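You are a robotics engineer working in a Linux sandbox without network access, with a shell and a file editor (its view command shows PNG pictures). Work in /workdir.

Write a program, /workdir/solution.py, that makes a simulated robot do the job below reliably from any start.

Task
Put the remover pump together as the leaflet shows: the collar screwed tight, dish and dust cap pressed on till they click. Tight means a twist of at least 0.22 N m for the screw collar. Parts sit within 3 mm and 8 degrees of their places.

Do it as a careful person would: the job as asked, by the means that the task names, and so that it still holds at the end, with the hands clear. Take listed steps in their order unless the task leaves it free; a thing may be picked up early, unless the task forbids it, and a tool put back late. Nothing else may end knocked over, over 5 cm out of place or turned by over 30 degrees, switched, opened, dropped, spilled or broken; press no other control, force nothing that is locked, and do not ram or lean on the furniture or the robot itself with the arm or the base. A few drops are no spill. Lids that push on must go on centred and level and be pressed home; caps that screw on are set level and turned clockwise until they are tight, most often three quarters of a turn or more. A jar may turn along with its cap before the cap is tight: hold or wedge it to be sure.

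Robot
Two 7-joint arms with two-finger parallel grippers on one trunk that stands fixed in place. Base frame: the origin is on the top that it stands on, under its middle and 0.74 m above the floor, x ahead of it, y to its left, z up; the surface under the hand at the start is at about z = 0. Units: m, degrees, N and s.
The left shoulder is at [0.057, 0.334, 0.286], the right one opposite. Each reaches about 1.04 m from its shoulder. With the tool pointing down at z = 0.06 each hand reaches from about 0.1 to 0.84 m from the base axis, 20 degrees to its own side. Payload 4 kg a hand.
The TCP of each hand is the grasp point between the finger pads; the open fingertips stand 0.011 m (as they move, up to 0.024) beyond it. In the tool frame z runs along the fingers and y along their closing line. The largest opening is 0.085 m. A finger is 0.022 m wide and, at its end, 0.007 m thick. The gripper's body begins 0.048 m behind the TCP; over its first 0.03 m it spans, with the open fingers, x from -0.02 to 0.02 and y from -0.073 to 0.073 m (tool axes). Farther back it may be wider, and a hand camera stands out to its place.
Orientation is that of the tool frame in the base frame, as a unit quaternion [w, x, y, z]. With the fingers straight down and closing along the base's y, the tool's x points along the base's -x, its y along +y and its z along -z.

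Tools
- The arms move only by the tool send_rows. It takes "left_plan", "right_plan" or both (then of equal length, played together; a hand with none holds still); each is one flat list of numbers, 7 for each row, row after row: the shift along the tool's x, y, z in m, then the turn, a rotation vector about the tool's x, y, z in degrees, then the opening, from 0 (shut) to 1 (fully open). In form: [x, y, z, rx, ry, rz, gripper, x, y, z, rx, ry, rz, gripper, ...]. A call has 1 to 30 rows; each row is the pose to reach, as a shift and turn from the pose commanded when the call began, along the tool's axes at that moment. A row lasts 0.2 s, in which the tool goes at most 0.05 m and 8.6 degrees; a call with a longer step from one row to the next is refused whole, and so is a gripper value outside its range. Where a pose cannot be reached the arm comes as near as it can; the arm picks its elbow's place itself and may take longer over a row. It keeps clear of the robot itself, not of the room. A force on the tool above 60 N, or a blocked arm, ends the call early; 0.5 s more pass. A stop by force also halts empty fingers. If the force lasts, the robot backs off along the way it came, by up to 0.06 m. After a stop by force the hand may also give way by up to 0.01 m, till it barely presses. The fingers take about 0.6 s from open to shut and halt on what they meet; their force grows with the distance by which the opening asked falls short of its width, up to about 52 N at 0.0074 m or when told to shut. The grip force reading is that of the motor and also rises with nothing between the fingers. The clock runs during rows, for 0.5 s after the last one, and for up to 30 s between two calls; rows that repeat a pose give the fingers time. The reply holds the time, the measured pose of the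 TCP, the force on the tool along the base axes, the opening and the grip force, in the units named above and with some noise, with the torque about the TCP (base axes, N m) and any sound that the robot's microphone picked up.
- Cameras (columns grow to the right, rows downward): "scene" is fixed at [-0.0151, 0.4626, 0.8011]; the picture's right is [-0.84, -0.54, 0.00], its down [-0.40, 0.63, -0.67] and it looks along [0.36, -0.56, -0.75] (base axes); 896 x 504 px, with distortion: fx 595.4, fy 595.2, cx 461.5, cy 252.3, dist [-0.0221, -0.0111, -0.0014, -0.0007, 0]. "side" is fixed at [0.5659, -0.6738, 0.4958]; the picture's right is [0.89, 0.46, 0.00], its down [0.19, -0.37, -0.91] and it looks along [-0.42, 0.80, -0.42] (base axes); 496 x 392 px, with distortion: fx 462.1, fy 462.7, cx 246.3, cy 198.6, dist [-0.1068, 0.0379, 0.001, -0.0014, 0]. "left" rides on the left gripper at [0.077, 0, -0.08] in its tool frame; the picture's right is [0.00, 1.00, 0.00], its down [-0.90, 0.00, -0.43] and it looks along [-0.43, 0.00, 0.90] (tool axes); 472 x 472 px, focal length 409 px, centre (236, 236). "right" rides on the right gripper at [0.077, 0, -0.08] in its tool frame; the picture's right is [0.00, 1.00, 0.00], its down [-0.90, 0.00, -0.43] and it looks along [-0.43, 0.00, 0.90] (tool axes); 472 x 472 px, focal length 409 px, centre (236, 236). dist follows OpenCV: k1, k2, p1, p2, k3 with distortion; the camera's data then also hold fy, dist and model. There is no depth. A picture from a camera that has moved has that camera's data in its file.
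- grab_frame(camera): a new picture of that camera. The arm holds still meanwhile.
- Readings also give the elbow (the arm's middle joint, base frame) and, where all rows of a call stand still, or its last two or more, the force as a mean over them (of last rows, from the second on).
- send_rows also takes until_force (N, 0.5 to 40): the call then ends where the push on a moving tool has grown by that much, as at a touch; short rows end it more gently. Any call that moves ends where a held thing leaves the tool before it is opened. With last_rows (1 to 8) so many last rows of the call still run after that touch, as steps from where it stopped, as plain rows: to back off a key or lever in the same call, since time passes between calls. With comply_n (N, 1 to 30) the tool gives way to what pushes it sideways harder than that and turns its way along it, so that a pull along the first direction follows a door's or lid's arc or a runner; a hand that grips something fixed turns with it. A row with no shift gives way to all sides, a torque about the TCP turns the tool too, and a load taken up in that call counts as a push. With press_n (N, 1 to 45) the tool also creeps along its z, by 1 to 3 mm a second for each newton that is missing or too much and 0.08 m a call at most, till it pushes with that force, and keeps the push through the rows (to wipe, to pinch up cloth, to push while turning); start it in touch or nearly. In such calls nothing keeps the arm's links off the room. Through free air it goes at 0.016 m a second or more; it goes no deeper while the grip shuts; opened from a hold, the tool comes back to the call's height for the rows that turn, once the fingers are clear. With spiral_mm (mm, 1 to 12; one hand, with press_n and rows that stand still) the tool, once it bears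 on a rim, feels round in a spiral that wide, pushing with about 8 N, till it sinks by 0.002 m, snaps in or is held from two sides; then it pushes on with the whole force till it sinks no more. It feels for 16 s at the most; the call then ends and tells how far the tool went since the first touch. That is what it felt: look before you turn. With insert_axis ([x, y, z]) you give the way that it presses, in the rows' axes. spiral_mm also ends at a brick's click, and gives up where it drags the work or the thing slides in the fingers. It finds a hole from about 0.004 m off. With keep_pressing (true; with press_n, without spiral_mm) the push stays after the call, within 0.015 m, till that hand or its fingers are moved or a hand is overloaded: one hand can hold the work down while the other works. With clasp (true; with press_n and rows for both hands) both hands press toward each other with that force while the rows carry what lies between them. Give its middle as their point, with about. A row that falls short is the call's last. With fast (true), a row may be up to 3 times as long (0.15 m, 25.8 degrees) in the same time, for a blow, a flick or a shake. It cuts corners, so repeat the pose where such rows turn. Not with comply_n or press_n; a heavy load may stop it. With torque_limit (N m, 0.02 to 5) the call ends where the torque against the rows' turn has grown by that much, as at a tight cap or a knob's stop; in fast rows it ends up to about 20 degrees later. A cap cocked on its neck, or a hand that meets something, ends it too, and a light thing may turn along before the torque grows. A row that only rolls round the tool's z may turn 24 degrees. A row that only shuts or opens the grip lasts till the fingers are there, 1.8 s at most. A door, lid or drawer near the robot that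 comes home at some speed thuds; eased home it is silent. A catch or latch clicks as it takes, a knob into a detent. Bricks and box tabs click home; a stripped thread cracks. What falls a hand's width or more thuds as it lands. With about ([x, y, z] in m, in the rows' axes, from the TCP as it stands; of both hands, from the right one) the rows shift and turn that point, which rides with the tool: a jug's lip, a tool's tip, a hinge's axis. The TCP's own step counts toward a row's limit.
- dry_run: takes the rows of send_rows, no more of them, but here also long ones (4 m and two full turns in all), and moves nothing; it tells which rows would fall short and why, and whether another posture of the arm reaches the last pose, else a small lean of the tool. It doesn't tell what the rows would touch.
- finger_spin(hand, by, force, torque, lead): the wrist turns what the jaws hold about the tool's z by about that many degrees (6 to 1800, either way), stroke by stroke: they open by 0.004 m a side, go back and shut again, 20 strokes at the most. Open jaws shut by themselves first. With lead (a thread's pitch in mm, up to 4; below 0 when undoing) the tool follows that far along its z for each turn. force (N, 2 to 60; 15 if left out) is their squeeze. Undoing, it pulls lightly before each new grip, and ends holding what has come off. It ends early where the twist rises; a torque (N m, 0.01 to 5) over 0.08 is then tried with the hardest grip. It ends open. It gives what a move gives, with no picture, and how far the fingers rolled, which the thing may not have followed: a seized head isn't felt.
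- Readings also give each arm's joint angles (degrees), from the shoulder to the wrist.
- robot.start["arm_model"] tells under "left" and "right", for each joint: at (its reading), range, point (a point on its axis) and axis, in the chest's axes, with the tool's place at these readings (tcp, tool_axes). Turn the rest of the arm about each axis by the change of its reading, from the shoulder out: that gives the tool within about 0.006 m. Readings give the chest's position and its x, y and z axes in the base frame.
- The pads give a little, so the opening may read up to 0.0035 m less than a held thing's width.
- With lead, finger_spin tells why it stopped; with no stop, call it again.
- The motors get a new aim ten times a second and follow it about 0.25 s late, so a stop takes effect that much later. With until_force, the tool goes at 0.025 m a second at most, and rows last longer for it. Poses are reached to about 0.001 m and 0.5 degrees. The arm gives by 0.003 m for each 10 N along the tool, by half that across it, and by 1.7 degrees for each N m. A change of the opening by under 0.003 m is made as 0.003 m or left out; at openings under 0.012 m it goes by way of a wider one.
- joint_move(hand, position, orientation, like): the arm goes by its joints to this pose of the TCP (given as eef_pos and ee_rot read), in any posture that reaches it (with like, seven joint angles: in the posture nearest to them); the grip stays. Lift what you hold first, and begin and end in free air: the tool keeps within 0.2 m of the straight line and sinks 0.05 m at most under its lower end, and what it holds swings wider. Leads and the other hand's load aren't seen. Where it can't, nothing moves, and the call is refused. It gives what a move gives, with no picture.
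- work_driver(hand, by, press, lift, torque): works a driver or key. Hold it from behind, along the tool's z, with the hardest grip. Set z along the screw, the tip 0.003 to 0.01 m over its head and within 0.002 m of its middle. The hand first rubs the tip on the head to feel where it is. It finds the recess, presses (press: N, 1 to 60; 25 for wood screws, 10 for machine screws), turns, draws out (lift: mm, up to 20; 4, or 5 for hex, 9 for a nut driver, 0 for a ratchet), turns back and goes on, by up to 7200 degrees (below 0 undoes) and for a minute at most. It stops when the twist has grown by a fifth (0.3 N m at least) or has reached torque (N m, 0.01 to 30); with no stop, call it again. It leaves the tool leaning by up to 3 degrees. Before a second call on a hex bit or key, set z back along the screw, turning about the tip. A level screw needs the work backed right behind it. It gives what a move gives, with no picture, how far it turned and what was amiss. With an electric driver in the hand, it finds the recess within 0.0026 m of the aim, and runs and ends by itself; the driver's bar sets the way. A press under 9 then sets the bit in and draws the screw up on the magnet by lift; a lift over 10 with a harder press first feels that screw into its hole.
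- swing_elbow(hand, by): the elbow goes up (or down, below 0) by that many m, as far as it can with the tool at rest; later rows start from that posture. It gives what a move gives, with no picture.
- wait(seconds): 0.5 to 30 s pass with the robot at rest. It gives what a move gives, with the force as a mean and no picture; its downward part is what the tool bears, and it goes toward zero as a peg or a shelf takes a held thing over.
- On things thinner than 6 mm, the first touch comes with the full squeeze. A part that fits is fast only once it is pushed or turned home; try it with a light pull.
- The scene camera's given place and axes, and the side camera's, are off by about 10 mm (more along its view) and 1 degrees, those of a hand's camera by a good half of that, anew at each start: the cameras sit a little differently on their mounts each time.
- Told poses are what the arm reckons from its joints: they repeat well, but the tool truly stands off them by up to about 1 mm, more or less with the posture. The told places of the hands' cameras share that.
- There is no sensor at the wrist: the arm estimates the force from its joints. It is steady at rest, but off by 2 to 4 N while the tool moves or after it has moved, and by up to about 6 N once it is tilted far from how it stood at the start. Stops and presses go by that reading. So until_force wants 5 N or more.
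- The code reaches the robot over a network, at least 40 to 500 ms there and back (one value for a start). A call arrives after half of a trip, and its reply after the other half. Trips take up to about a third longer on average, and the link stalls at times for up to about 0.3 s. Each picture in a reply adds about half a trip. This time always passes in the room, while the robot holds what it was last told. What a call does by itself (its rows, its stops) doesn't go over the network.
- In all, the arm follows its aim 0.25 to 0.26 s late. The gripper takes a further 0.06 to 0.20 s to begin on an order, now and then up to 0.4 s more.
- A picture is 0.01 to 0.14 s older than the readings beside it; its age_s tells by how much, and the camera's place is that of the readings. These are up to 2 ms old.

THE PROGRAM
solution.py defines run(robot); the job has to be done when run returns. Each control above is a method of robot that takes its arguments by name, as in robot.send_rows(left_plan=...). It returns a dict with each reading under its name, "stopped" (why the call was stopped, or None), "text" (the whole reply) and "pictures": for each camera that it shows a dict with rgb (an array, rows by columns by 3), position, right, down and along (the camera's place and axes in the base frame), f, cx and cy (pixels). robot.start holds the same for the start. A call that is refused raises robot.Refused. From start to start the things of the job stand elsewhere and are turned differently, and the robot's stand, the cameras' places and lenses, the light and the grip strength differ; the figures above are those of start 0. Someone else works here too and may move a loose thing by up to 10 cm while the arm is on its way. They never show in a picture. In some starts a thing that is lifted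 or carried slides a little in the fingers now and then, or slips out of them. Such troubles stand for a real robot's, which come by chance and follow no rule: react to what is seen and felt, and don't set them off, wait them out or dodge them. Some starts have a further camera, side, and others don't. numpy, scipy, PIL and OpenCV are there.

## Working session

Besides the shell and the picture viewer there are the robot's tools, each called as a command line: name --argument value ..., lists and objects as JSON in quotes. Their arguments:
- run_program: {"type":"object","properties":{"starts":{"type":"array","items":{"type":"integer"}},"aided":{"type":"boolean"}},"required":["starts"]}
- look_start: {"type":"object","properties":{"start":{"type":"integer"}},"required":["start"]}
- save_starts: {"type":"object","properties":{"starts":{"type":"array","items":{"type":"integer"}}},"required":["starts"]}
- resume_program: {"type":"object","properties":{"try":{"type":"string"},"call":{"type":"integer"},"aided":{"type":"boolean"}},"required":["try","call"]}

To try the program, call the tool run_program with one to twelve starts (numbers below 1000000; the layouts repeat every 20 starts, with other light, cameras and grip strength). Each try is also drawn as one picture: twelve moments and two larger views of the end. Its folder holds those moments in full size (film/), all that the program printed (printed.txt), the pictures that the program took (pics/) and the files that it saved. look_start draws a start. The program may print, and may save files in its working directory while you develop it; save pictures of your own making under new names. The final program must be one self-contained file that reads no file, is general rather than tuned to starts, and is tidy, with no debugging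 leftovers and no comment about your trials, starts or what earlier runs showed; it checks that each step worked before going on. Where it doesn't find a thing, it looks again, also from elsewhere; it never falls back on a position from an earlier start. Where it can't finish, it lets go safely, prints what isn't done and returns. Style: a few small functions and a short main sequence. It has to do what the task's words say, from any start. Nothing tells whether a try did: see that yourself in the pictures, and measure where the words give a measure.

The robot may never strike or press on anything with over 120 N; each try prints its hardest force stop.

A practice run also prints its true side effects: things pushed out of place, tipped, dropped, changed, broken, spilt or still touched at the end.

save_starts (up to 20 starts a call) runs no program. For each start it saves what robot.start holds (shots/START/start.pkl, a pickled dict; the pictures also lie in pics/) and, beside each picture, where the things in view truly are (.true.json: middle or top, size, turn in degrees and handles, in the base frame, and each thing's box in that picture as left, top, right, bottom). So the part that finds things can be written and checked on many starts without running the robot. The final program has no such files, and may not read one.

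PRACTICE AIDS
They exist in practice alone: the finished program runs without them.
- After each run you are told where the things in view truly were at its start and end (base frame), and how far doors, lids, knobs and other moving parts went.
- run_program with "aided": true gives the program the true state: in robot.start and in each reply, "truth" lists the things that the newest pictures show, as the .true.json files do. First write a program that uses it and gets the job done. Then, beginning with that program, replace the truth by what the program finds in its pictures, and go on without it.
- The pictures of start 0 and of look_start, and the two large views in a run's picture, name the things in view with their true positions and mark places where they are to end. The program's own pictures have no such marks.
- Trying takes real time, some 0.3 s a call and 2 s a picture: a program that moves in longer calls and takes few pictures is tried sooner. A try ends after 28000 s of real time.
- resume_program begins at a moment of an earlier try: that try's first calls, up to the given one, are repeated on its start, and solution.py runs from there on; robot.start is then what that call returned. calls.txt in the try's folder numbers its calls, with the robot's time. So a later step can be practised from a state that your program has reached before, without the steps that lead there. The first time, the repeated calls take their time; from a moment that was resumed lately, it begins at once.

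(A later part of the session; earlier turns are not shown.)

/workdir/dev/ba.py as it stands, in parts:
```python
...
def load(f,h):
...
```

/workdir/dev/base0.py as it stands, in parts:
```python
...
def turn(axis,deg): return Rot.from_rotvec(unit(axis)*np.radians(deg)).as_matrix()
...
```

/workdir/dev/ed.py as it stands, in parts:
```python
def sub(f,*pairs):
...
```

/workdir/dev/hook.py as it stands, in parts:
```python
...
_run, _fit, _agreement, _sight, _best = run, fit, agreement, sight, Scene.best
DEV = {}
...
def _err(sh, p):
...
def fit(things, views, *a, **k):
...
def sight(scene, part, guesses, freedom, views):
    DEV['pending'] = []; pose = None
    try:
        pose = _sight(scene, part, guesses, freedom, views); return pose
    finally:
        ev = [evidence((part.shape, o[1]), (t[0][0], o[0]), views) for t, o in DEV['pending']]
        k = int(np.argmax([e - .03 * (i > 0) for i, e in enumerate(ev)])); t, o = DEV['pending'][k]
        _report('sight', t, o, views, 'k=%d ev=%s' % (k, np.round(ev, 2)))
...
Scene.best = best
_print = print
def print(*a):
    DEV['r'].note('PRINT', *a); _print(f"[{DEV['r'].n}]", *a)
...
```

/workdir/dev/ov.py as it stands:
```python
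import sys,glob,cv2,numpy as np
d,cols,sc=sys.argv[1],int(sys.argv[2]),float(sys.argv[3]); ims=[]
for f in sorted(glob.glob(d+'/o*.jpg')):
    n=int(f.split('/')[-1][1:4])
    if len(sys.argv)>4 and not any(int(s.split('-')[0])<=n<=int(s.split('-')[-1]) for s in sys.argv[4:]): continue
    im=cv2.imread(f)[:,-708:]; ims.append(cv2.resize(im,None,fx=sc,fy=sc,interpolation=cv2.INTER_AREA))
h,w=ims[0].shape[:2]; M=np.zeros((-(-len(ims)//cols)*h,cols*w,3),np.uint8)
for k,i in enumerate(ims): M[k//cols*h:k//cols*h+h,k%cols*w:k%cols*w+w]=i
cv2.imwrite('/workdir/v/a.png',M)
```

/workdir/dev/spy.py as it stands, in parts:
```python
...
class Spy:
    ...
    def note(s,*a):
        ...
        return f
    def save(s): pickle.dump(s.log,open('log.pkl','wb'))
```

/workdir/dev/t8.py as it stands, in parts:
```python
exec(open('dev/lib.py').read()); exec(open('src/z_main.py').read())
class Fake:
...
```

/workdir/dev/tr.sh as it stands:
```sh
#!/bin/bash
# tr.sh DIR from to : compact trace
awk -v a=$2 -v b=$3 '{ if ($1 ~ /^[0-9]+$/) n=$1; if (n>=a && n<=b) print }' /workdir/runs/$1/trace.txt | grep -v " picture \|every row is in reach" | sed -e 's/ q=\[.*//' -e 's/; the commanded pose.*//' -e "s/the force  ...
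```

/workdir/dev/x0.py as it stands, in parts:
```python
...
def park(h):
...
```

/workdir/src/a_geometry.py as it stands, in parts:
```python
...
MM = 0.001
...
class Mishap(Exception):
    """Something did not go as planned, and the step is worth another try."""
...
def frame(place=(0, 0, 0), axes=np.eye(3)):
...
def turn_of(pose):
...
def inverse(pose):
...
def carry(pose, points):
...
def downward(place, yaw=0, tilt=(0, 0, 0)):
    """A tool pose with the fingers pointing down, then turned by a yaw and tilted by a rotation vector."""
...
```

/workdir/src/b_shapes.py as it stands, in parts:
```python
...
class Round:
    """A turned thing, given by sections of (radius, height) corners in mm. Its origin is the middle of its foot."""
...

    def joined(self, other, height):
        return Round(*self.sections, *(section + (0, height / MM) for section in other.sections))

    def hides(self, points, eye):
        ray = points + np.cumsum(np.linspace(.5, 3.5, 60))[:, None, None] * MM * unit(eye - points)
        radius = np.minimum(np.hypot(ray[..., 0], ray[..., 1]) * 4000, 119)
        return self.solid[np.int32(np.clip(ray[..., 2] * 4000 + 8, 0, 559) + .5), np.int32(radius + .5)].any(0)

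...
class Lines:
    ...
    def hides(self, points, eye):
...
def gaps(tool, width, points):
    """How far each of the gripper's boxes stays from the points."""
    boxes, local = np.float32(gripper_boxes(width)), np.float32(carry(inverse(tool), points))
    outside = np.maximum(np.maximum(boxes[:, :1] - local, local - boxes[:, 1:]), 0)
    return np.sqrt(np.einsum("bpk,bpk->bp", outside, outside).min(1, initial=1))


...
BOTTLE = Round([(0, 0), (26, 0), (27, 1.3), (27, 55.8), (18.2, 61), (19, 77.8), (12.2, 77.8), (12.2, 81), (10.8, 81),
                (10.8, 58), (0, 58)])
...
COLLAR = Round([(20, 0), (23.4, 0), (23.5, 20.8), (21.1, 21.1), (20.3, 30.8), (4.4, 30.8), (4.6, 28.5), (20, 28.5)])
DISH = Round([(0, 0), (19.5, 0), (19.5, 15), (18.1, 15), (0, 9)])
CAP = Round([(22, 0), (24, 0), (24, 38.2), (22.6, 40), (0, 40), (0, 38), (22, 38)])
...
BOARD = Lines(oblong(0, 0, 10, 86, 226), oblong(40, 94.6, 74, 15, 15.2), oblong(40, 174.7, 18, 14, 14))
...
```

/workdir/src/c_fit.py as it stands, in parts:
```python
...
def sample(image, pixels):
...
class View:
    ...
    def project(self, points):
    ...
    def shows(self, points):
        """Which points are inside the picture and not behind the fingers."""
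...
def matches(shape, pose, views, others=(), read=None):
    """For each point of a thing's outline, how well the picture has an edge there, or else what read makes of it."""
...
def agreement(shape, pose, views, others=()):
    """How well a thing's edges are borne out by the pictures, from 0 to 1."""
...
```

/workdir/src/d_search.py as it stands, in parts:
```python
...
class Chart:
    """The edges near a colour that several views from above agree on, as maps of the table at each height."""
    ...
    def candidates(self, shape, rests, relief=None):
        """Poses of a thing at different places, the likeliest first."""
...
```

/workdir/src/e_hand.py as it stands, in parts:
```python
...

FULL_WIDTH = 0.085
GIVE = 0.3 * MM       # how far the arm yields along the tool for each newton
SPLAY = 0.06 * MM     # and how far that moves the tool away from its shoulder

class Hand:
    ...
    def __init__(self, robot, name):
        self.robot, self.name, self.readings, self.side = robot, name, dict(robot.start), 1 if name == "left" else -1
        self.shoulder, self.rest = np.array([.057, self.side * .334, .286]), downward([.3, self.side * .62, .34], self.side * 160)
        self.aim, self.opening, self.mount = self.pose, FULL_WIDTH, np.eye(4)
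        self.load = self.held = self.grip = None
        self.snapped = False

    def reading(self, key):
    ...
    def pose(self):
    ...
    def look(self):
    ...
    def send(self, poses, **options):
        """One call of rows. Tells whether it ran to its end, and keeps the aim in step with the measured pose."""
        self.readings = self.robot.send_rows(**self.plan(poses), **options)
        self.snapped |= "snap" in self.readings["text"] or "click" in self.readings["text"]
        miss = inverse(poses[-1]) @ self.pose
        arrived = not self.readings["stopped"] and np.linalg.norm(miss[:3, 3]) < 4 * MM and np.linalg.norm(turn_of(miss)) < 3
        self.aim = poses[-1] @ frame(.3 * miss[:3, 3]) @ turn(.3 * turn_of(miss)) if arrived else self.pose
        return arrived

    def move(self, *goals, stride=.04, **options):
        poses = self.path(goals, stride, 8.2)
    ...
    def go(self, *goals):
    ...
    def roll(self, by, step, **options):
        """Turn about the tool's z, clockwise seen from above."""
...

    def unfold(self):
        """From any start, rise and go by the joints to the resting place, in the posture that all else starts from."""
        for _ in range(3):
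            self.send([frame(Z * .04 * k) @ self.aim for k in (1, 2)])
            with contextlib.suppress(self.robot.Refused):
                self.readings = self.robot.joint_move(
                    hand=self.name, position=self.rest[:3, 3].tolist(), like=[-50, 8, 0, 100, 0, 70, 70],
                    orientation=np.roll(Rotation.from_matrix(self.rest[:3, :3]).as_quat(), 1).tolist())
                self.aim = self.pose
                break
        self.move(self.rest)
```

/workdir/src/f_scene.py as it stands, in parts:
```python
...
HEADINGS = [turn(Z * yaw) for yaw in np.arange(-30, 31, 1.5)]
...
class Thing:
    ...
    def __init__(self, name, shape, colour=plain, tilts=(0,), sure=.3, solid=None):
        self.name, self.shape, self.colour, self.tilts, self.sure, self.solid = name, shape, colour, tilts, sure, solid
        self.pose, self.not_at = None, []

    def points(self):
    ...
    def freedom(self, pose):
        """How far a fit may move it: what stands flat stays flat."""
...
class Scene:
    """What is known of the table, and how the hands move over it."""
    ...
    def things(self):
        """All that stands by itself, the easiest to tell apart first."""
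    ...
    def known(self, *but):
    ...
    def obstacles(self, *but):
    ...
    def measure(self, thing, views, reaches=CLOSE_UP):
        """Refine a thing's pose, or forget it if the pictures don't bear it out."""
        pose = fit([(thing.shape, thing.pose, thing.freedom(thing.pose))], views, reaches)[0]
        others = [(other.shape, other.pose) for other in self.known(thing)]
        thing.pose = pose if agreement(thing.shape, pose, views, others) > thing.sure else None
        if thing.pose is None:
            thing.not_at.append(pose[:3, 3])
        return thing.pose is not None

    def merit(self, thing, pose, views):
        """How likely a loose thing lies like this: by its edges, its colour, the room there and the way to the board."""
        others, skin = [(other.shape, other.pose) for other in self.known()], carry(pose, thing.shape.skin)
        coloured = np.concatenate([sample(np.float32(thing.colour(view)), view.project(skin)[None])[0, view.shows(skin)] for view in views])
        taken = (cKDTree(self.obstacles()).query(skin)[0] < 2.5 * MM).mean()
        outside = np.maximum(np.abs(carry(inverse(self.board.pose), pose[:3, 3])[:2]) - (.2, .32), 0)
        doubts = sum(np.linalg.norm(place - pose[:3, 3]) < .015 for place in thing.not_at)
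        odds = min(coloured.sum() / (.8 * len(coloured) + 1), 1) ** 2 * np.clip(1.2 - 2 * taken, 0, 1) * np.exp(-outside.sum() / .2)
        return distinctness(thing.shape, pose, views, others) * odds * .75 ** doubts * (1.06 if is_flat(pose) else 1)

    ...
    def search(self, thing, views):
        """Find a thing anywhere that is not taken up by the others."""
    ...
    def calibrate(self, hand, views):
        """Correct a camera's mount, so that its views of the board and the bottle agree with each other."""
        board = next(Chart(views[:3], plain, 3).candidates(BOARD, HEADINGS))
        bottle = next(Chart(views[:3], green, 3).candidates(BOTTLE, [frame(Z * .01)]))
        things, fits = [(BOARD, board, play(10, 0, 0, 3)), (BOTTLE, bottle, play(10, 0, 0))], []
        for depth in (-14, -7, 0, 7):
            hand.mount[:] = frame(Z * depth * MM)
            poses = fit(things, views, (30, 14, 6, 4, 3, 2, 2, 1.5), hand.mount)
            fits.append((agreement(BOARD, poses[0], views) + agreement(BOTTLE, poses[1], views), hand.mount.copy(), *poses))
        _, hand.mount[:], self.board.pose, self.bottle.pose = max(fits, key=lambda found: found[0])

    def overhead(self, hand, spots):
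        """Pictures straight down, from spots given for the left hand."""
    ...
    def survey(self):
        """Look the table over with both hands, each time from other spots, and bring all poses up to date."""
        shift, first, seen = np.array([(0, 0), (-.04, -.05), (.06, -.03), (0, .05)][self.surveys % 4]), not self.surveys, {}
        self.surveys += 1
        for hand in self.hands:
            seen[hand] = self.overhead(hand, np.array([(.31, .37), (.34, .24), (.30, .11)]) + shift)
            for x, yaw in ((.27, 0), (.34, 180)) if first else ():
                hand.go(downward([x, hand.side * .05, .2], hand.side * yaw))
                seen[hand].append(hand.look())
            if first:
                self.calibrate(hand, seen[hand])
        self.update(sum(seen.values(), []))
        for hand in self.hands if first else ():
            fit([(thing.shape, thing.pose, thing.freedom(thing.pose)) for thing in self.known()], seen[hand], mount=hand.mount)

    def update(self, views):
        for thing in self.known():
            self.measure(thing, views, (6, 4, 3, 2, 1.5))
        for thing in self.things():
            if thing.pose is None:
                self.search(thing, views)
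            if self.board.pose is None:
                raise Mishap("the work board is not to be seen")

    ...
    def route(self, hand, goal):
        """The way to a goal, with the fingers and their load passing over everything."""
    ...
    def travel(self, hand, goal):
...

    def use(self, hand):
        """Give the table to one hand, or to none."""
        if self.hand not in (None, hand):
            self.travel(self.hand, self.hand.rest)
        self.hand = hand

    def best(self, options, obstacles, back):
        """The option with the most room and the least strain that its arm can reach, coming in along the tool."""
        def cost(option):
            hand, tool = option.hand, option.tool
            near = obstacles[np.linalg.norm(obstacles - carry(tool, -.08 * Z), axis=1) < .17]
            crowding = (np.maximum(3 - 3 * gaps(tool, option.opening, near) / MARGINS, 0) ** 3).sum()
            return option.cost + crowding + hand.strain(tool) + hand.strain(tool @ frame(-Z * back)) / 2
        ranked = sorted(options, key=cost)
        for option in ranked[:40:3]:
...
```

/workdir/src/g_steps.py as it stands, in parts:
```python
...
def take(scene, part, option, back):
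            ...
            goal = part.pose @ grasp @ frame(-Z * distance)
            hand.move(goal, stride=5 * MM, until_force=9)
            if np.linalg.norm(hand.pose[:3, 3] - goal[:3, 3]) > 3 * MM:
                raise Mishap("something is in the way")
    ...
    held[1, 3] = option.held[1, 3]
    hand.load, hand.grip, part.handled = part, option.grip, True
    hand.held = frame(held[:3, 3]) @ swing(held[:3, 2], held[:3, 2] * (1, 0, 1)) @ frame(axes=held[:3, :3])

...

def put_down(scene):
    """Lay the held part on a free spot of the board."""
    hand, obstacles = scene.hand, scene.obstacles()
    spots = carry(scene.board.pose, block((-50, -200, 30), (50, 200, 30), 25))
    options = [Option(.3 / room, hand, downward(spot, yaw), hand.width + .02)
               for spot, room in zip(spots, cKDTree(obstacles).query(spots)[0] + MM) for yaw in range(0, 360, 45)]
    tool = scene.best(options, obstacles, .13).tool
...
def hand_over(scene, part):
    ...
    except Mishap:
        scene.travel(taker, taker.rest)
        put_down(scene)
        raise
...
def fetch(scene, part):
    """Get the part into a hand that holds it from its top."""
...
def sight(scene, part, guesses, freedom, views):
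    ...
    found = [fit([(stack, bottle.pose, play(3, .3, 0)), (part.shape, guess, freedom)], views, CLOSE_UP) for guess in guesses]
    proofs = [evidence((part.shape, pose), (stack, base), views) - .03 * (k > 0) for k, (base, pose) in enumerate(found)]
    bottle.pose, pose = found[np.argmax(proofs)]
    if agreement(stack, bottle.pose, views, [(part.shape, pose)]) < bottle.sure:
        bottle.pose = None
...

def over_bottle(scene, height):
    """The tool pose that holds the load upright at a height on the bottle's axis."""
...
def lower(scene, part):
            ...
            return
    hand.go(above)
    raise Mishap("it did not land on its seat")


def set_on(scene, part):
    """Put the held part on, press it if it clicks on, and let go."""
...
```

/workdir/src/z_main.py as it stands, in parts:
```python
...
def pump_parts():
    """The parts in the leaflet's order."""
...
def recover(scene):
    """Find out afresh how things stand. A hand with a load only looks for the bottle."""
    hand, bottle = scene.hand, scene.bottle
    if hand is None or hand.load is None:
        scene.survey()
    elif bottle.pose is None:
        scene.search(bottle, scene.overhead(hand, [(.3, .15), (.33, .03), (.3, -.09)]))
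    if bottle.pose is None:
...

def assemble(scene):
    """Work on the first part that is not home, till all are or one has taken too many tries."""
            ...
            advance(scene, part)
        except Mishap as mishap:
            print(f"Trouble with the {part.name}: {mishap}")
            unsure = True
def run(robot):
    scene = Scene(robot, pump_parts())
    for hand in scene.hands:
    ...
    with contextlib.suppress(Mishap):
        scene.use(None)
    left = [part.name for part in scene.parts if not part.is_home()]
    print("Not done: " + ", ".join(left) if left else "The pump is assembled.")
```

```bash
cd /workdir && sed -i 's/true_tilt=(\\d+))? k=(\\d)/true_tilt=(\\d+))? *k=(\\d)/' dev/st.py && python3 dev/st.py 025
```

```text
025_start3 sea b.49 a.60 m0 t1/1 e1 | bar b.72 a.42 m1 t0/0 e0 | spr b.63 a.56 m2 t1/1 e5 K3 | plu b.61 a.31 m1 t1/1 e1 | col b.57 a.52 m0 t0/0 e0 | dis b.48 a.63 m0 t0/0 e0 | cap b.55 a.44 m0 t0/1 e1
025_start41 sea b.51 a.58 m1 t0/0 e1 | bar b.73 a.51 m0 t0/1 e1 | spr b.72 a.56 m0 t1/1 e1 | plu b.65 a.38 m0 t1/1 e1 | col b.65 a.61 m1 t0/1 e1 | dis b.55 a.64 m0 t1/0 e1 | cap b.59 a.42 m0 t0/0 e1
025_start46 sea b.47 a.53 m1 t0/0 e1 | bar b.75 a.44 m0 t0/0 e1
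025_start48 sea b.49 a.58 m1 t0/0 e1 | bar b.71 a.43 m0 t0/0 e1 | spr b.69 a.52 m2 t1/0 e5 K3 | plu b.56 a.43 m1 t0/1 e1 | col b.58 a.49 m1 t0/0 e0 | dis b.50 a.75 m1 t0/1 e0 | cap b.55 a.46 m1 t0/0 e0
025_start49 sea b.46 a.54 m1 t1/1 e1 | bar b.73 a.43 m1 t1/1 e0 | spr b.56 a.46 m1 t2/0 e1 | plu b.57 a.39 m0 t0/1 e1 | col b.56 a.53 m1 t1/0 e1 | dis b.70 a.53 m1 t1/2 e1 | cap b.53 a.49 m1 t0/0 e1
025_start50 sea b.49 a.54 m1 t1/0 e1 | bar b.74 a.50 m0 t0/0 e1 | spr b.67 a.50 m1 t0/1 e2 | plu b.69 a.41 m0 t1/1 e1 | col b.61 a.55 m1 t1/0 e1 | dis b.53 a.68 m1 t2/2 e1 | cap b.60 a.52 m1 t0/0 e1
025_start56 sea b.45 a.51 m2 t1/1 e1 | bar b.74 a.50 m1 t0/0 e1 | spr b.65 a.46 m0 t1/1 e2 | plu b.67 a.36 m1 t0/1 e1 | col b.59 a.57 m2 t0/1 e2
025_start57 sea b.44 a.48 m1 t1/0 e1 | bar b.69 a.55 m1 t1/1 e1 | spr b.52 a.48 m1 t9/180 e4 K4 | spr b.56 a.47 m2 t9/163 e3 K2 | plu b.60 a.29 m0 t0/1 e1 | col b.62 a.58 m0 t1/0 e1 | dis b.50 a.44 m1 t1/178 e1 | cap b.57 a.51 m1 t0/0 e1
```

```bash
cd /workdir && python3 dev/ov.py runs/025_start57 3 0.6 597-609 669 113 163 | tail -1
```

```text
(no output)
```

View /workdir/v/a.png

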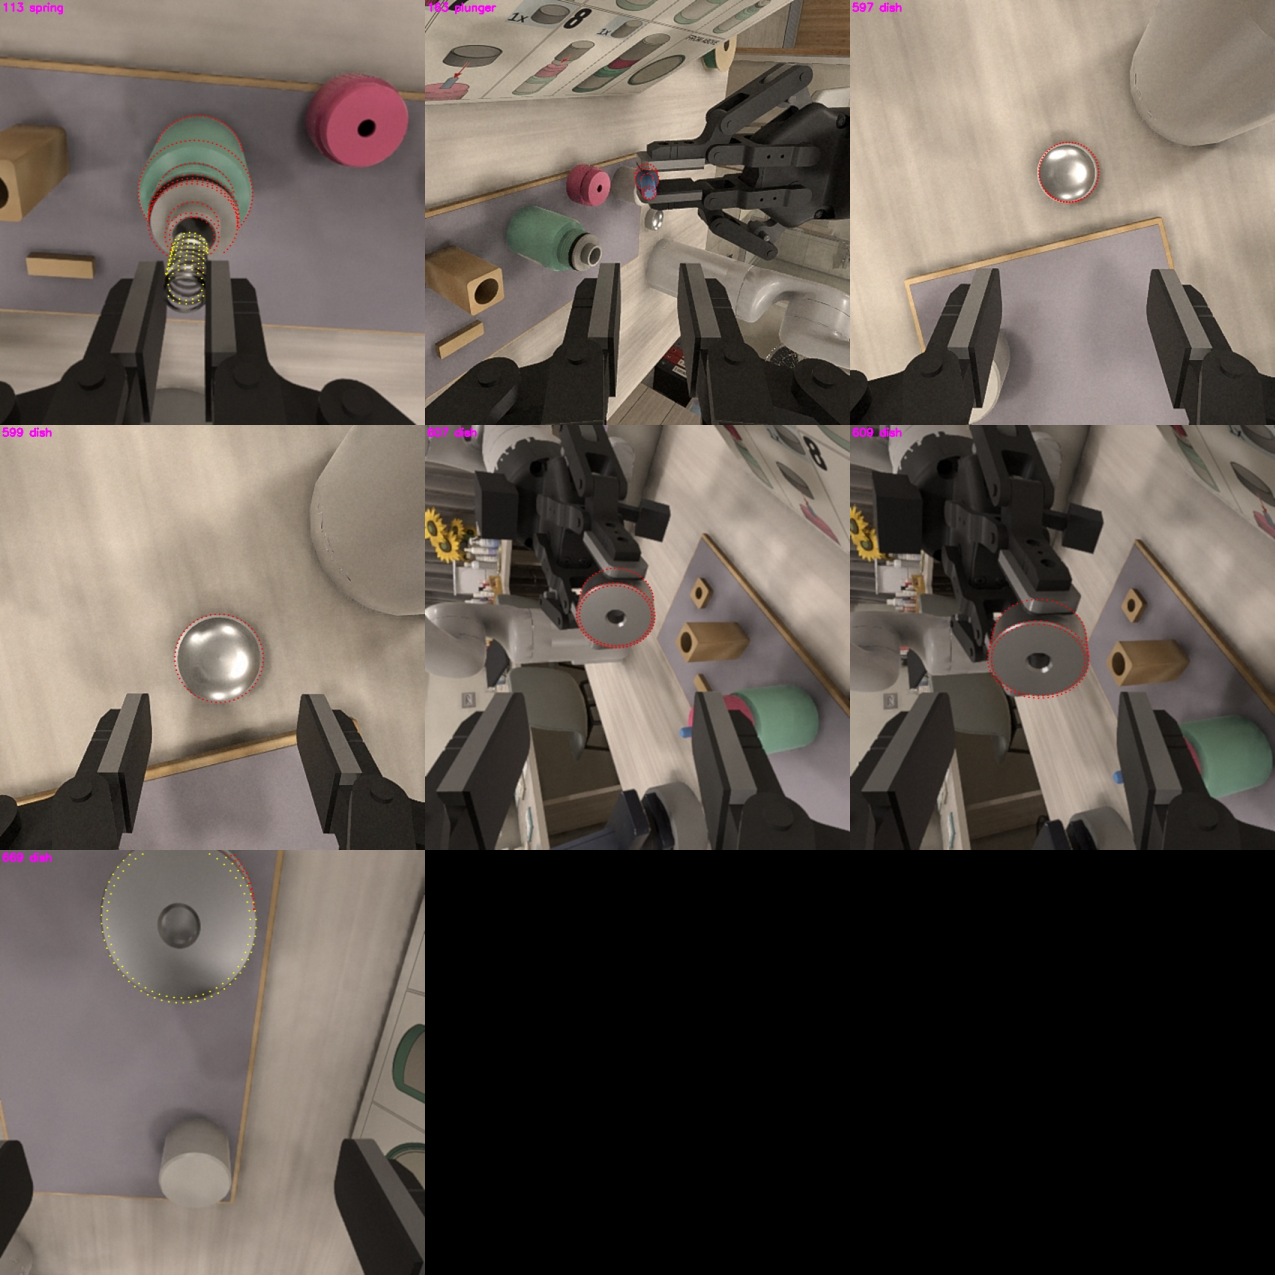

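```bash
cd /workdir && cat dev/ed.py dev/lib.py dev/pics.py && python3 - <<'EOF'
import pickle,glob
z=[]
for f in sorted(glob.glob('/workdir/shots/*/start.pkl')):
    s=pickle.load(open(f,'rb')); z+= [round(s['left_eef_pos'][2],2),round(s['right_eef_pos'][2],2)]
print(sorted(z))
EOF
```

```text
def sub(f,*pairs):
    f='/workdir/src/'+f
    s=open(f).read()
    for a,b in zip(pairs[::2],pairs[1::2]):
        if isinstance(a,tuple):
            i=s.index(a[0]); j=s.index(a[1],i) if a[1] else len(s); s=s[:i]+b+s[j:]
        else:
            assert s.count(a)==1,(f,a,s.count(a)); s=s.replace(a,b)
    open(f,'w').write(s)
import glob,pickle,json,sys,time
for _f in sorted(glob.glob('/workdir/src/[a-y]_*.py')): exec(compile(open(_f).read(),_f,'exec'))
def views(f,h,mount):
    out=[]
    for o in pickle.load(open(f,'rb')):
        if h in o['pictures']:
            s=o['state']; tool=frame(s[h+'_eef_pos'],Rotation.from_quat(np.roll(s[h+'_ee_rot'],-1)).as_matrix())
            v=View(o['pictures'][h],mount,tool,s[h+'_grip_width']); v.rgb=o['pictures'][h]['rgb']; v.name=o.get('name'); v.o=o; out.append(v)
    return out
def truth(s):
    T={}
    for f in glob.glob(f'/workdir/shots/{s%20}/pics/*.true.json'):
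        for t in json.load(open(f))['things']: T[t['name'].split()[-1]]=t
    return T
def vtruth(V):
    return {t['name'].split()[-1]:t for v in V for t in v.o.get('truth',[])}
def overlay(v,things,sc=3,crop=None,col=(0,0,255)):
    im=cv2.resize(v.rgb[...,::-1],None,fx=sc,fy=sc,interpolation=cv2.INTER_CUBIC)
    for k,(sh,pose) in enumerate(things):
        _,px,_=v.outline(sh,pose,things[:k]+things[k+1:])
        for p in px: cv2.circle(im,tuple(int(x) for x in ((p+.5)*sc-.5)*16),12,col,-1,cv2.LINE_AA,4)
    if crop is not None:
        c,r=crop; c=np.int32((v.project(np.array(c))+.5)*sc); r=int(r*sc)
        im=cv2.copyMakeBorder(im,2000,2000,2000,2000,0); c=np.clip(c,-1000,2400)+2000; im=im[c[1]-r:c[1]+r,c[0]-r:c[0]+r].copy()
    cv2.putText(im,str(v.name),(3,14),0,.5,(0,255,255)); return im
def mont(ims,cols,f='v/a.png'):
    h=max(i.shape[0] for i in ims); w=max(i.shape[1] for i in ims)
    M=np.zeros((-(-len(ims)//cols)*h,cols*w,3),np.uint8)
    for k,i in enumerate(ims): M[k//cols*h:k//cols*h+i.shape[0],k%cols*w:k%cols*w+i.shape[1]]=i
    cv2.imwrite(f,M)
np.set_printoptions(precision=2,suppress=True,linewidth=170)
STARTS=[21,23,26,27,28,29,30,33,36,37]
import sys,pickle,cv2,numpy as np
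d,cols,sc=sys.argv[1],int(sys.argv[2]),float(sys.argv[3]); sel=sys.argv[4:]
L=pickle.load(open(d+'/log.pkl','rb')); ims=[]
import re
for o in L:
    n=int(re.match(r'\d+',o['name']).group())
    if sel and not any(int(s.split('-')[0])<=n<=int(s.split('-')[-1]) for s in sel): continue
    for c,p in o['pictures'].items():
        im=cv2.resize(p['rgb'][...,::-1],(int(472*sc),int(472*sc*p['rgb'].shape[0]/p['rgb'].shape[1])),interpolation=cv2.INTER_AREA if sc<1 else cv2.INTER_CUBIC); cv2.putText(im,o['name']+' '+c[0],(3,14),0,.5,(0,0,255)); ims.append(im)
h=w=int(472*sc); M=np.zeros((-(-len(ims)//cols)*h,cols*w,3),np.uint8)
for k,i in enumerate(ims): M[k//cols*h:k//cols*h+i.shape[0],k%cols*w:k%cols*w+i.shape[1]]=i
cv2.imwrite('/workdir/v/a.png',M)
[0.28, 0.28, 0.29, 0.29, 0.3, 0.3, 0.3, 0.3, 0.31, 0.31, 0.31, 0.32, 0.32, 0.33, 0.33, 0.33, 0.33, 0.33, 0.33, 0.34, 0.34, 0.34, 0.34, 0.35, 0.35, 0.35, 0.36, 0.36, 0.36, 0.36, 0.37, 0.37, 0.37, 0.37, 0.38, 0.38, 0.39, 0.39, 0.39, 0.39]
```

```bash
cd /workdir && dev/tr.sh 025_start3 94 106 200 | sed 's/ M=\[[^]]*\]//'; dev/tr.sh 025_start48 360 367 200 | sed 's/ M=\[[^]]*\]//'
```

```text
94 l p=[346.4 72.7 148.5] F=[-0.8 -0.6 0.7] w=50.4/0.1  
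96 l p=[289.2 88.1 147.9] F=[-0.2 -0.3 1.4] w=50.4/0.1  
## sight bottle [347.4, 72.4, 10.5] tilt 0.0 moved [-0.0, -0.3, 0.0] agr 0.72  err=[0.4, -0.6, 0.0] tt=0 
## sight barrel [347.4, 72.7, 17.6] tilt 0.5 moved [0.0, -0.0, 0.1] agr 0.71  err=[1.1, -0.1, 0.2] tt=0 k=0 ev=[0.55]
98 l p=[301.4 618.7 341.9] F=[-0.6 -1.4 -1.9] w=50.4/0.0  
## best pick 424 right cost 0.5 strain 0.0 span 0.50 [0.0, 0.0, 0.0, -161.0, -80.0] gaps [32, 26, 16, 12, 44, 44, 41, 35, 17, 20, 29] 0 0.5s
100 r p=[273.5 111.3 183.6] F=[0.5 -0.1 -0.3] w=25.6/0.0  
## measure spring [276.4, 112.6, 10.0] tilt 0.0 moved [-0.5, 0.4, -0.0] agr 0.44  err=[-0.6, 0.6, -0.0] tt=0 
102 r p=[273.3 112.0 97.6] F=[0.9 -0.4 0.4] w=25.6/0.0 {uf: 9} 
103 r p=[274.8 112.5 181.4] F=[1.0 -0.4 -0.6] w=25.6/0.1  
## PRINT Trouble with the spring: something is in the way
104 r p=[300.7 -619.2 340.6] F=[0.1 -0.6 0.0] w=25.6/0.1  
105 l p=[270.3 319.7 265.3] F=[-1.2 -3.2 2.1] w=50.4/0.0  
106 l p=[269.7 319.8 265.8] F=[0.9 -1.7 0.5] w=85.2/0.1  
361 l p=[279.7 107.3 176.0] F=[-1.2 -1.6 -1.4] w=50.4/0.1  
## sight bottle [273.1, 47.0, 10.6] tilt 0.0 moved [0.0, -0.3, 0.0] agr 0.57  err=[-0.9, 0.0, 0.1] tt=0 
## sight dish [273.3, 46.8, 117.8] tilt 0.7 moved [0.3, -0.5, -0.3] agr 0.69  err=[-0.7, -0.3, 0.3] tt=0 k=0 ev=[0.51 0.51]
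## best pick 416 left cost 0.0 strain 0.0 span 0.45 [0.0, 0.0, 0.0, 85.0, 11.0] gaps [50, 57, 66, 73, 70, 73, 75, 82, 93, 63, 99] 0 0.5s
364 l p=[200.6 -83.3 182.4] F=[-2.0 -0.7 -0.4] w=60.5/0.0  
## measure cap [200.7, -83.3, 9.9] tilt 0.0 moved [0.0, -0.2, -0.0] agr 0.00  err=[-55.3, 46.7, -0.1] tt=0 
366 l p=[200.5 -83.2 182.8] F=[-2.0 -0.9 -0.5] w=60.5/0.2  
## PRINT Trouble with the cap: it is not where it was
367 l p=[310.6 419.5 266.3] F=[-2.2 -1.7 -0.9] w=60.5/0.0  
```

```bash
cd /workdir && cat runs/025_start*/trace.txt | grep -o "\[[\"'].*[\"']\] q=" | sed 's/[0-9.]\+/N/g' | sort | uniq -c | sort -rn | cut -c1-420 | head -20; grep -E "^(99|100|102|103) " runs/025_start3/trace.txt | cut -c1-250; dev/tr.sh 025_start3 28 50 200 | sed 's/ M=\[[^]]*\]//' | grep -v search
```

```text
     62 ["stopped in row N (right hand): the force on the tool changed by as much as was asked; the commanded pose now lies on the row's line as far along as the tool got"] q=
     40 ["stopped in row N (left hand): the force on the tool changed by as much as was asked; the commanded pose now lies on the row's line as far along as the tool got"] q=
     15 ['stopped in row N (left hand): the held thing left the tool; the commanded pose is now the measured one'] q=
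     14 ['stopped in row N (right hand): the held thing left the tool; the commanded pose is now the measured one'] q=
     10 ['stopped in row N (left hand): the torque grew by the amount asked; the commanded pose is now the measured one'] q=
     10 ['heard: snap'] q=
      4 ['stopped in row N (right hand): the torque grew by the amount asked; the commanded pose is now the measured one'] q=
      2 ['left hand out of reach approached as far as the arm can: row N (row N: joint N at its end (N is at the shoulder); short by N m and N degrees)'] q=
      1 ['right hand out of reach approached as far as the arm can: row N (row N: joint N at its end (N is at the shoulder); short by N m and N degrees)'] q=
99 dry_run every row is in reach
100 r t=202.1 p=[273.5 111.3 183.6] F=[0.5 -0.1 -0.3] M=[0.0 0.07 -0.12] w=25.6/0.0   q=[40 37 -39 87 25 65 -65]
102 r t=206.7 p=[273.3 112.0 97.6] F=[0.9 -0.4 0.4] M=[0.05 0.21 -0.03] w=25.6/0.0 {'until_force': 9}  q=[42 43 -35 93 29 53 -69]
103 r t=208.6 p=[274.8 112.5 181.4] F=[1.0 -0.4 -0.6] M=[0.05 0.17 -0.05] w=25.6/0.1   q=[40 37 -39 87 25 64 -65]
28 r p=[340.8 -50.3 199.5] F=[-0.6 -1.8 -1.1] w=85.2/0.0  
## measure board [306.2, 67.2, -0.0] tilt 0.0 moved [-0.0, 0.2, 0.0] agr 0.80  
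## measure bottle [346.0, 71.5, 10.3] tilt 0.0 moved [-0.3, -0.3, 0.3] agr 0.66  err=[-0.0, 0.5, -0.2] tt=0 
## best pick 190 right cost 0.0 strain 0.5 span 0.54 [0.0, 0.0, 0.0, -42.0, 36.0] gaps [35, 29, 17, 12, 27, 25, 27, 28, 19, 41, 71] 0 0.3s
31 r p=[265.4 162.1 172.0] F=[1.1 -0.2 0.0] w=18.0/0.0  
## measure seal [256.5, 152.2, 18.0] tilt 0.0 moved [-0.3, -0.3, -0.0] agr 0.72  err=[-0.5, 0.2, -0.0] tt=0 
33 r p=[265.2 162.0 88.0] F=[-0.2 0.4 0.2] w=18.0/0.0 {uf: 9} 
## measure seal [256.7, 151.8, 18.0] tilt 0.0 moved [0.2, -0.4, 0.0] agr 0.73  err=[-0.3, -0.2, -0.0] tt=0 
## take seal [256.6, 151.9, 18.0] tilt 0.0 moved [-0.1, 0.1, -0.0] agr 0.77  err=[-0.4, -0.1, -0.0] tt=0 
35 r p=[265.4 161.7 43.1] F=[-0.3 0.5 1.0] w=18.0/0.0 {uf: 9} 
36 r p=[265.4 161.5 42.8] F=[-0.3 0.5 1.0] w=9.6/27.6  
## best line_up 24 right cost 0.0 strain 0.0 span 0.53 [-0.0, -0.0, 0.0, -42.0, 49.0] gaps [59, 65, 71, 75, 70, 82, 90, 90, 99, 99, 99] None 0.0s
38 r p=[355.1 81.2 125.0] F=[-0.1 0.1 -0.2] w=9.6/27.5  
## sight bottle [346.0, 71.3, 10.3] tilt 0.0 moved [-0.0, -0.2, 0.0] agr 0.49  err=[-0.0, 0.3, -0.2] tt=0 
## sight seal [346.1, 71.6, 99.9] tilt 0.6 moved [-0.1, 0.2, -0.3] agr 0.60  err=[0.1, 0.6, -0.1] tt=1 k=0 ev=[0.36 0.27 0.28 0.31 0.3  0.18]
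40 r p=[354.8 81.4 124.6] F=[0.9 0.4 -0.2] w=9.6/26.9  
41 r p=[354.3 80.8 115.2] F=[1.2 -1.4 2.2] w=9.6/27.7 {uf: 5} ["stopped in row 7 (right hand): FORCE
42 r p=[354.3 80.9 115.2] F=[0.9 -0.9 0.6] w=17.6/0.0  
43 r p=[354.3 81.2 139.1] F=[1.0 -0.7 -0.4] w=17.6/0.1  
44 r p=[346.8 71.1 138.4] F=[0.1 0.7 0.5] w=49.6/0.1  
46 r p=[390.6 31.0 138.3] F=[0.0 0.9 -0.6] w=49.6/0.1  
## sight bottle [346.0, 71.4, 10.4] tilt 0.0 moved [-0.0, 0.1, 0.1] agr 0.76  err=[-0.0, 0.4, -0.1] tt=0 
## sight seal [346.2, 71.6, 87.9] tilt 2.0 moved [0.3, 0.3, -0.4] agr 0.77  err=[0.2, 0.6, -1.1] tt=3 k=0 ev=[0.45 0.46]
48 r p=[346.1 71.8 135.1] F=[-0.9 0.6 -0.2] w=27.6/0.1  
49 r p=[345.7 72.0 116.6] F=[0.4 0.6 0.8] w=27.6/0.1 {uf: 5} ["stopped in row 10 (right hand): FORCE
50 r p=[346.3 72.6 115.3] F=[-1.9 -1.7 24.2] w=28.4/2.4 {'press_n': 25} 
```

```bash
cd /workdir && cat > /tmp/e.py <<'EOF'
exec(open('/workdir/dev/ed.py').read())
sub('b_shapes.py',
('    def joined(self','    def hides(self, points, eye):\n        ray'),'',
'DISH = Round([(0, 0), (19.5, 0), (19.5, 15), (18.1, 15), (0, 9)])','DISH = Round([(0, 7), (5.2, 0), (19.5, 0), (19.5, 15), (18.1, 15), (0, 9)])')
sub('e_hand.py',
('        miss = inverse(poses[-1]) @ self.pose','        return arrived\n\n    def move'),
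'''        miss, far = inverse(poses[-1]) @ self.pose, np.linalg.norm((poses[-1] - self.aim)[:3, 3])
        arrived = not self.readings["stopped"] and np.linalg.norm(miss[:3, 3]) < .004 + far / 100 and np.linalg.norm(turn_of(miss)) < 3
        self.aim = poses[-1] @ frame(min(.3 + 2 * far, 1) * miss[:3, 3]) @ turn(.3 * turn_of(miss)) if arrived else self.pose
''',
('    def unfold(self):',None),
'''    def is_wound_up(self):
        first, second = self.reading("joint angles")[:2]
        return abs(first) > 110 or second < -20

    def unfold(self):
        """Rise and go by the joints to the resting place, in the posture that all else starts from."""
        for height in (.37, .45, .53):
            self.move(frame(Z * max(height - self.aim[2, 3], 0)) @ self.aim)
            with contextlib.suppress(self.robot.Refused):
                self.readings = self.robot.joint_move(
                    hand=self.name, position=self.rest[:3, 3].tolist(), like=[-50, 8, 0, 100, 0, 70, 70],
                    orientation=np.roll(Rotation.from_matrix(self.rest[:3, :3]).as_quat(), 1).tolist())
                self.aim = self.pose
                break
        self.move(self.rest)
''')
sub('f_scene.py',
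'''        self.pose, self.not_at = None, []
''','''        self.pose, self.not_at, self.bare = None, [], shape
''',
'''        thing.pose = pose if agreement(thing.shape, pose, views, others) > thing.sure else None
''','''        needed = thing.sure if thing in self.things() else thing.sure / 2
        thing.pose = pose if agreement(thing.shape, pose, views, others) > needed else None
''',
('        others, skin = [(other.shape, other.pose) for other in self.known()], carry','        outside = '),
'''        others, coloured = [(other.shape, other.pose) for other in self.known()], []
        for view in views:
            skin = carry(pose, thing.bare.skin[::3])
            seen = view.shows(skin) & ~thing.shape.hides(thing.bare.skin[::3], carry(inverse(pose), view.pose[:3, 3]))
            coloured += list(sample(np.float32(thing.colour(view)), view.project(skin)[None])[0, seen])
        taken = (cKDTree(self.obstacles()).query(carry(pose, thing.shape.skin))[0] < 2.5 * MM).mean()
''',
'coloured.sum()','sum(coloured)',
'''        for thing in self.known():
            self.measure(thing, views, (6, 4, 3, 2, 1.5))
''','''        for thing in self.known():
            if len(matches(thing.shape, thing.pose, views)) > 60:
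                self.measure(thing, views, (6, 4, 3, 2, 1.5))
''',
('    def use(self, hand):','    def best('),
'''    def park(self, hand):
        if not hand.move(*self.route(hand, hand.rest)) or abs(hand.reading("joint angles")[2]) > 60:
            hand.unfold()

    def use(self, hand):
        """Give the table to one hand, or to none."""
        if self.hand not in (None, hand):
            self.park(self.hand)
        self.hand = hand

    def limber_up(self):
        if self.hand.is_wound_up():
            self.park(self.hand)

''')
sub('g_steps.py',
'''            hand.move(goal, stride=5 * MM, until_force=9)
            if np.linalg.norm(hand.pose[:3, 3] - goal[:3, 3]) > 3 * MM:''',
'''            if not hand.move(goal, stride=5 * MM, until_force=9) and np.linalg.norm((hand.pose - goal)[:3, 3]) > 3 * MM:''',
'        scene.travel(taker, taker.rest)\n','        scene.park(taker)\n',
'- .03 * (k > 0)','- .1 * (k > 0)',
('    if agreement(stack, bottle.pose, views','def over_bottle'),
'''    glints = matches(part.shape, pose, views, [(stack, bottle.pose)], glinting).mean() > .1
    there = glints if part.colour is glinting else max(proofs) > 0
    if agreement(stack, bottle.pose, views, [(part.shape, pose)]) < (bottle.sure / 2 if there and part.height else bottle.sure):
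        bottle.pose = None
        raise Mishap("the bottle is not where it was")
    return pose if there else None


''')
sub('z_main.py',
'''        put_down(scene)
    if part.height is None:
        fetch(scene, part)
''','''        put_down(scene)
    scene.limber_up()
    if part.height is None:
        fetch(scene, part)
        scene.limber_up()
''')
EOF
python3 /tmp/e.py; grep -hE " [lr] t=.* p=\[(29|30)[0-9.]+ -?6[12]" runs/025_start*/trace.txt | sed 's/.*q=//' | sort | awk '{print}' | sed -n '1~5p' | tr '\n' ' '
```

```text
[-10 10 48 91 -7 81 79] [-100 45 -103 88 44 100 21] [-100 46 -104 88 44 101 21] [-100 46 -105 88 45 101 20] [-103 36 -94 89 36 93 30] [-16 9 41 91 -6 80 77] [-18 9 39 91 -6 81 77] [-20 9 36 91 -5 80 77] [-24 9 32 91 -5 81 76] [-27 9 27 90 -4 81 75] [-28 9 27 91 -4 80 75] [-30 9 23 90 -3 80 74] [-32 9 22 91 -3 80 74] [-40 8 11 90 -1 80 72] [-43 9 8 90 -1 80 72] [-47 8 3 90 0 80 71] [-49 8 1 90 0 80 70] [-49 9 1 90 0 80 71] [-50 9 0 90 0 80 70] [-51 9 0 90 0 80 70] [-52 9 -1 90 0 80 70] [-54 9 -4 90 0 80 69] [-55 9 -5 90 1 80 69] [-74 10 -28 90 5 80 65] [0 14 64 92 -12 82 86] [70 -21 100 92 21 84 48] [70 -34 84 91 33 92 33] [75 -47 70 92 45 102 19] 
```

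```bash
cd /workdir && cat > /tmp/e.py <<'EOF'
exec(open('/workdir/dev/ed.py').read())
sub('e_hand.py',
'FULL_WIDTH = 0.085\n','FULL_WIDTH = 0.085\nREST_JOINTS = [-50, 8, 0, 90, 0, 80, 70]\n',
'like=[-50, 8, 0, 100, 0, 70, 70]','like=REST_JOINTS',
'        self.snapped = False\n','        self.snapped = self.calibrated = self.missed = False\n')
sub('f_scene.py',
'abs(hand.reading("joint angles")[2]) > 60','np.abs(hand.reading("joint angles") - REST_JOINTS).max() > 55',
('        board = next(Chart(views[:3], plain','        things, fits ='),
'''        board = next(Chart(views[:3], plain, 3).candidates(BOARD, HEADINGS), None)
        bottle = next(Chart(views[:3], green, 3).candidates(BOTTLE, [frame(Z * .01)]), None)
        if board is None or bottle is None:
            raise Mishap("the bottle is not to be seen on the board")
''',
'''        _, hand.mount[:], self.board.pose, self.bottle.pose = max(fits, key=lambda found: found[0])
''','''        total, hand.mount[:], self.board.pose, self.bottle.pose = max(fits, key=lambda found: found[0])
        hand.calibrated = total > .8
        if not hand.calibrated:
            raise Mishap("the pictures of the board and the bottle do not agree")
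''',
('        shift, first, seen = ','    def update('),
'''        shift, seen = np.array([(0, 0), (-.04, -.05), (.06, -.03), (0, .05)][self.surveys % 4]), {}
        fresh = [hand for hand in self.hands if not hand.calibrated]
        self.surveys += 1
        for hand in self.hands:
            seen[hand] = self.overhead(hand, np.array([(.31, .37), (.34, .24), (.30, .11)]) + shift)
            if hand in fresh:
                for x, yaw in ((.27, 0), (.34, 180)):
                    hand.go(downward([x, hand.side * .05, .2], hand.side * yaw))
                    seen[hand].append(hand.look())
                self.calibrate(hand, seen[hand])
        self.update(sum(seen.values(), []))
        for hand in fresh:
            fit([(thing.shape, thing.pose, thing.freedom(thing.pose)) for thing in self.known()], seen[hand], mount=hand.mount)

''')
sub('g_steps.py',
'hand.load, hand.grip, part.handled = part, option.grip, True','hand.load, hand.grip, hand.missed, part.handled = part, option.grip, False, True',
'''    hand.go(above)
    raise Mishap("it did not land''','''    hand.go(above)
    if hand.missed:
        put_down(scene)
    hand.missed = True
    raise Mishap("it did not land''')
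sub('z_main.py',
('    hand, bottle = scene.hand, scene.bottle\n    if hand is None','    if bottle.pose is None:\n        raise'),
'''    scene.use(None)
    scene.use(next((hand for hand in scene.hands if hand.load), None))
    bottle = scene.bottle
    if scene.hand is None:
        scene.survey()
    elif bottle.pose is None:
        scene.search(bottle, scene.overhead(scene.hand, [(.3, .15), (.33, .03), (.3, -.09)]))
''',
'def assemble(scene):','def assemble(scene, troubles):',
'''        except Mishap as mishap:
            print(f"Trouble with the {part.name}: {mishap}")''','''        except troubles as trouble:
            print(f"Trouble with the {part.name}: {trouble}")''',
('    scene = Scene(robot, pump_parts())','    left = '),
'''    scene, troubles = Scene(robot, pump_parts()), (Mishap, robot.Refused)
    for hand in scene.hands:
        hand.unfold()
    assemble(scene, troubles)
    with contextlib.suppress(*troubles):
        if scene.hand.load:
            put_down(scene)
    with contextlib.suppress(*troubles):
        scene.use(None)
''')
s=open('/workdir/dev/hook.py').read().replace('e - .03 *','e - .1 *')
s=s.replace("_print = print\n","""_cal = Scene.calibrate
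def calibrate(self, hand, views):
    try: _cal(self, hand, views)
    finally: DEV['r'].note('calibrate', hand.name, '%.2f %.2f' % (_agreement(BOARD, self.board.pose, views), _agreement(BOTTLE, self.bottle.pose, views)), np.round(hand.mount[:3, 3] * 1e3, 1), np.round(turn_of(hand.mount), 2), _err(BOTTLE, self.bottle.pose))
Scene.calibrate = calibrate
_print = print
""")
open('/workdir/dev/hook.py','w').write(s)
s=open('/workdir/dev/spy.py').read().replace("    def save(s): pickle.dump(s.log,open('log.pkl','wb'))","""    def save(s):
        for o in s.log:
            for p in o['pictures'].values(): p['jpg']=cv2.imencode('.jpg',p.pop('rgb'),[1,96,cv2.IMWRITE_JPEG_SAMPLING_FACTOR,cv2.IMWRITE_JPEG_SAMPLING_FACTOR_444])[1]
        pickle.dump(s.log,open('log.pkl','wb'))""")
open('/workdir/dev/spy.py','w').write(s)
s=open('/workdir/dev/lib.py').read().replace("def views(f,h,mount):\n    out=[]\n    for o in pickle.load(open(f,'rb')):","""def load(f):
    L=pickle.load(open(f,'rb'))
    for o in L:
        for p in o['pictures'].values():
            if 'jpg' in p: p['rgb']=cv2.imdecode(p['jpg'],1)
    return L
def views(f,h,mount):
    out=[]
    for o in load(f):""")
open('/workdir/dev/lib.py','w').write(s)
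s=open('/workdir/dev/pics.py').read().replace("        im=cv2.resize(p['rgb']","        if 'jpg' in p: p['rgb']=cv2.imdecode(p['jpg'],1)\n        im=cv2.resize(p['rgb']")
open('/workdir/dev/pics.py','w').write(s)
EOF
python3 /tmp/e.py && dev/build.sh && python3 -c "import cv2;print(cv2.IMWRITE_JPEG_SAMPLING_FACTOR_444)"; cat dev/t8.py; ls runs/022_start21; nproc
```

```text
1269 solution.py
1118481
exec(open('dev/lib.py').read()); exec(open('src/z_main.py').read())
class Fake:
    def __init__(s): s.start=pickle.load(open('shots/0/start.pkl','rb'))
    def dry_run(s,**k): return {'text':''}
cal=pickle.load(open('dev/cal.pkl','rb'))
def surveyed(s):
    sc=Scene(Fake(),pump_parts()); seen={}
    for h in sc.hands:
        h.aim=h.rest
        seen[h]=views(f'runs/022_start{s}/log.pkl',h.name,h.mount); sc.calibrate(h,seen[h])
    A=sum(seen.values(),[]); m0=[h.mount.copy() for h in sc.hands]; t0=time.time(); sc.update(A); t1=time.time()
    for h in sc.hands: fit([(t.shape,t.pose,t.freedom(t.pose)) for t in sc.known()],seen[h],mount=h.mount)
    print(s,'%.0fs %.0fs'%(t1-t0,time.time()-t1),*[(h.mount-m)[:3,3]*1e3 for h,m in zip(sc.hands,m0)])
    return sc,A
if __name__=='__main__':
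  for s in STARTS[int(sys.argv[1])::2]:
    sc,A=surveyed(s); T=vtruth(A); out=[]
    for t in sc.things():
        if t.pose is None: out.append(t.name+' NONE'); continue
        n=t.name.split()[-1]; c=carry(t.pose,X*.096) if n=='leaflet' else middle(t.shape,t.pose); e=(c-T[n]['centre'])*1e3
        p=t.pose; t.pose=None; m=sc.merit(t,p,A) if t.solid is None else agreement(t.shape,p,A); t.pose=p
        out.append('%s %.1f/%.2f'%(n,np.linalg.norm(e[:2] if t.solid is not None else e),m))
    print('   ',' '.join(out))
    pickle.dump(([h.mount for h in sc.hands],[t.pose for t in sc.things()]),open(f'dev/sc{s}.pkl','wb'))
calls.txt
film.png
log.pkl
printed.txt
solution.py
trace.txt
2
```

```bash
cd /workdir && (python3 dev/t8.py 0 > /tmp/o0 2>&1 & python3 dev/t8.py 1 > /tmp/o1 2>&1; wait); cat /tmp/o0 /tmp/o1 | cut -c1-220
```

```text
21 27s 4s [-0.14  0.48 -0.11] [ 0.05 -0.55  0.1 ]
    board 0.2/0.82 bottle 0.7/0.59 leaflet 2.1/0.72 collar 1.3/0.67 seal 0.5/0.79 plunger 0.5/0.61 cap 0.5/0.80 barrel 1.1/0.54 dish 0.7/0.81 spring 0.5/0.50
26 32s 4s [-0.04  0.56  0.06] [-0.62  0.95 -0.71]
    board 0.6/0.82 bottle 0.3/0.65 leaflet 1.1/0.65 collar 0.6/0.78 seal 0.6/0.84 plunger 0.1/0.64 cap 0.8/0.72 barrel 1.2/0.58 dish 0.7/0.79 spring 3.8/0.21
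28 35s 6s [-0.02 -0.12 -0.12] [-0.34 -0.14 -0.16]
    board 0.6/0.84 bottle 0.9/0.66 leaflet 1.5/0.59 collar 1.2/0.78 seal 0.6/0.78 plunger 1.5/0.41 cap 0.9/0.74 barrel 1.3/0.70 dish 1.4/0.72 spring 1.1/0.44
30 30s 4s [0.03 0.12 0.  ] [ 0.02 -0.22  0.1 ]
    board 1.1/0.80 bottle 1.0/0.62 leaflet 1.7/0.61 collar 1.7/0.79 seal 0.9/0.77 plunger 1.5/0.64 cap 1.3/0.71 barrel 1.1/0.63 dish 1.7/0.54 spring 1.0/0.25
36 26s 4s [0.31 0.7  0.  ] [1.48 0.28 0.07]
    board 0.7/0.71 bottle 1.0/0.59 leaflet 2.0/0.73 collar 1.4/0.65 seal 0.5/0.72 plunger 1.9/0.57 cap 1.4/0.69 barrel 2.2/0.52 dish 0.7/0.82 spring 0.4/0.45
23 25s 4s [-0.08  0.35 -0.06] [ 0.79 -0.06  0.03]
    board 0.8/0.81 bottle 0.7/0.71 leaflet 2.4/0.73 collar 0.7/0.77 seal 0.8/0.71 plunger 0.8/0.59 cap 0.3/0.81 barrel 1.3/0.63 dish 0.9/0.78 spring 0.4/0.43
27 31s 4s [ 0.03  0.32 -0.09] [-0.35  0.45  0.23]
    board 1.0/0.74 bottle 0.4/0.74 leaflet 1.4/0.73 collar 0.6/0.80 seal 0.3/0.83 plunger 0.5/0.68 cap 0.4/0.71 barrel 1.0/0.63 dish 0.7/0.80 spring 1.2/0.45
29 35s 7s [ 0.18  0.53 -0.04] [ 0.33  0.19 -0.46]
    board 1.0/0.79 bottle 1.2/0.64 leaflet 2.0/0.70 collar 1.0/0.73 seal 0.8/0.78 plunger 1.0/0.70 cap 1.3/0.72 barrel 1.0/0.61 dish 1.4/0.60 spring 0.9/0.41
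33 31s 4s [-0.04  0.17  0.15] [-0.43  0.25  0.37]
    board 0.6/0.77 bottle 0.7/0.68 leaflet 1.9/0.60 collar 1.2/0.71 seal 0.8/0.78 plunger 1.3/0.63 cap 1.0/0.74 barrel 0.2/0.63 dish 1.9/0.71 spring 0.2/0.33
37 26s 4s [-0.06  0.19  0.09] [-0.08 -0.02  0.3 ]
    board 0.7/0.82 bottle 1.1/0.74 leaflet 1.8/0.66 collar 1.2/0.79 seal 1.0/0.79 plunger 0.5/0.61 cap 1.1/0.79 barrel 0.5/0.61 dish 0.9/0.68 spring 3.7/0.18
```

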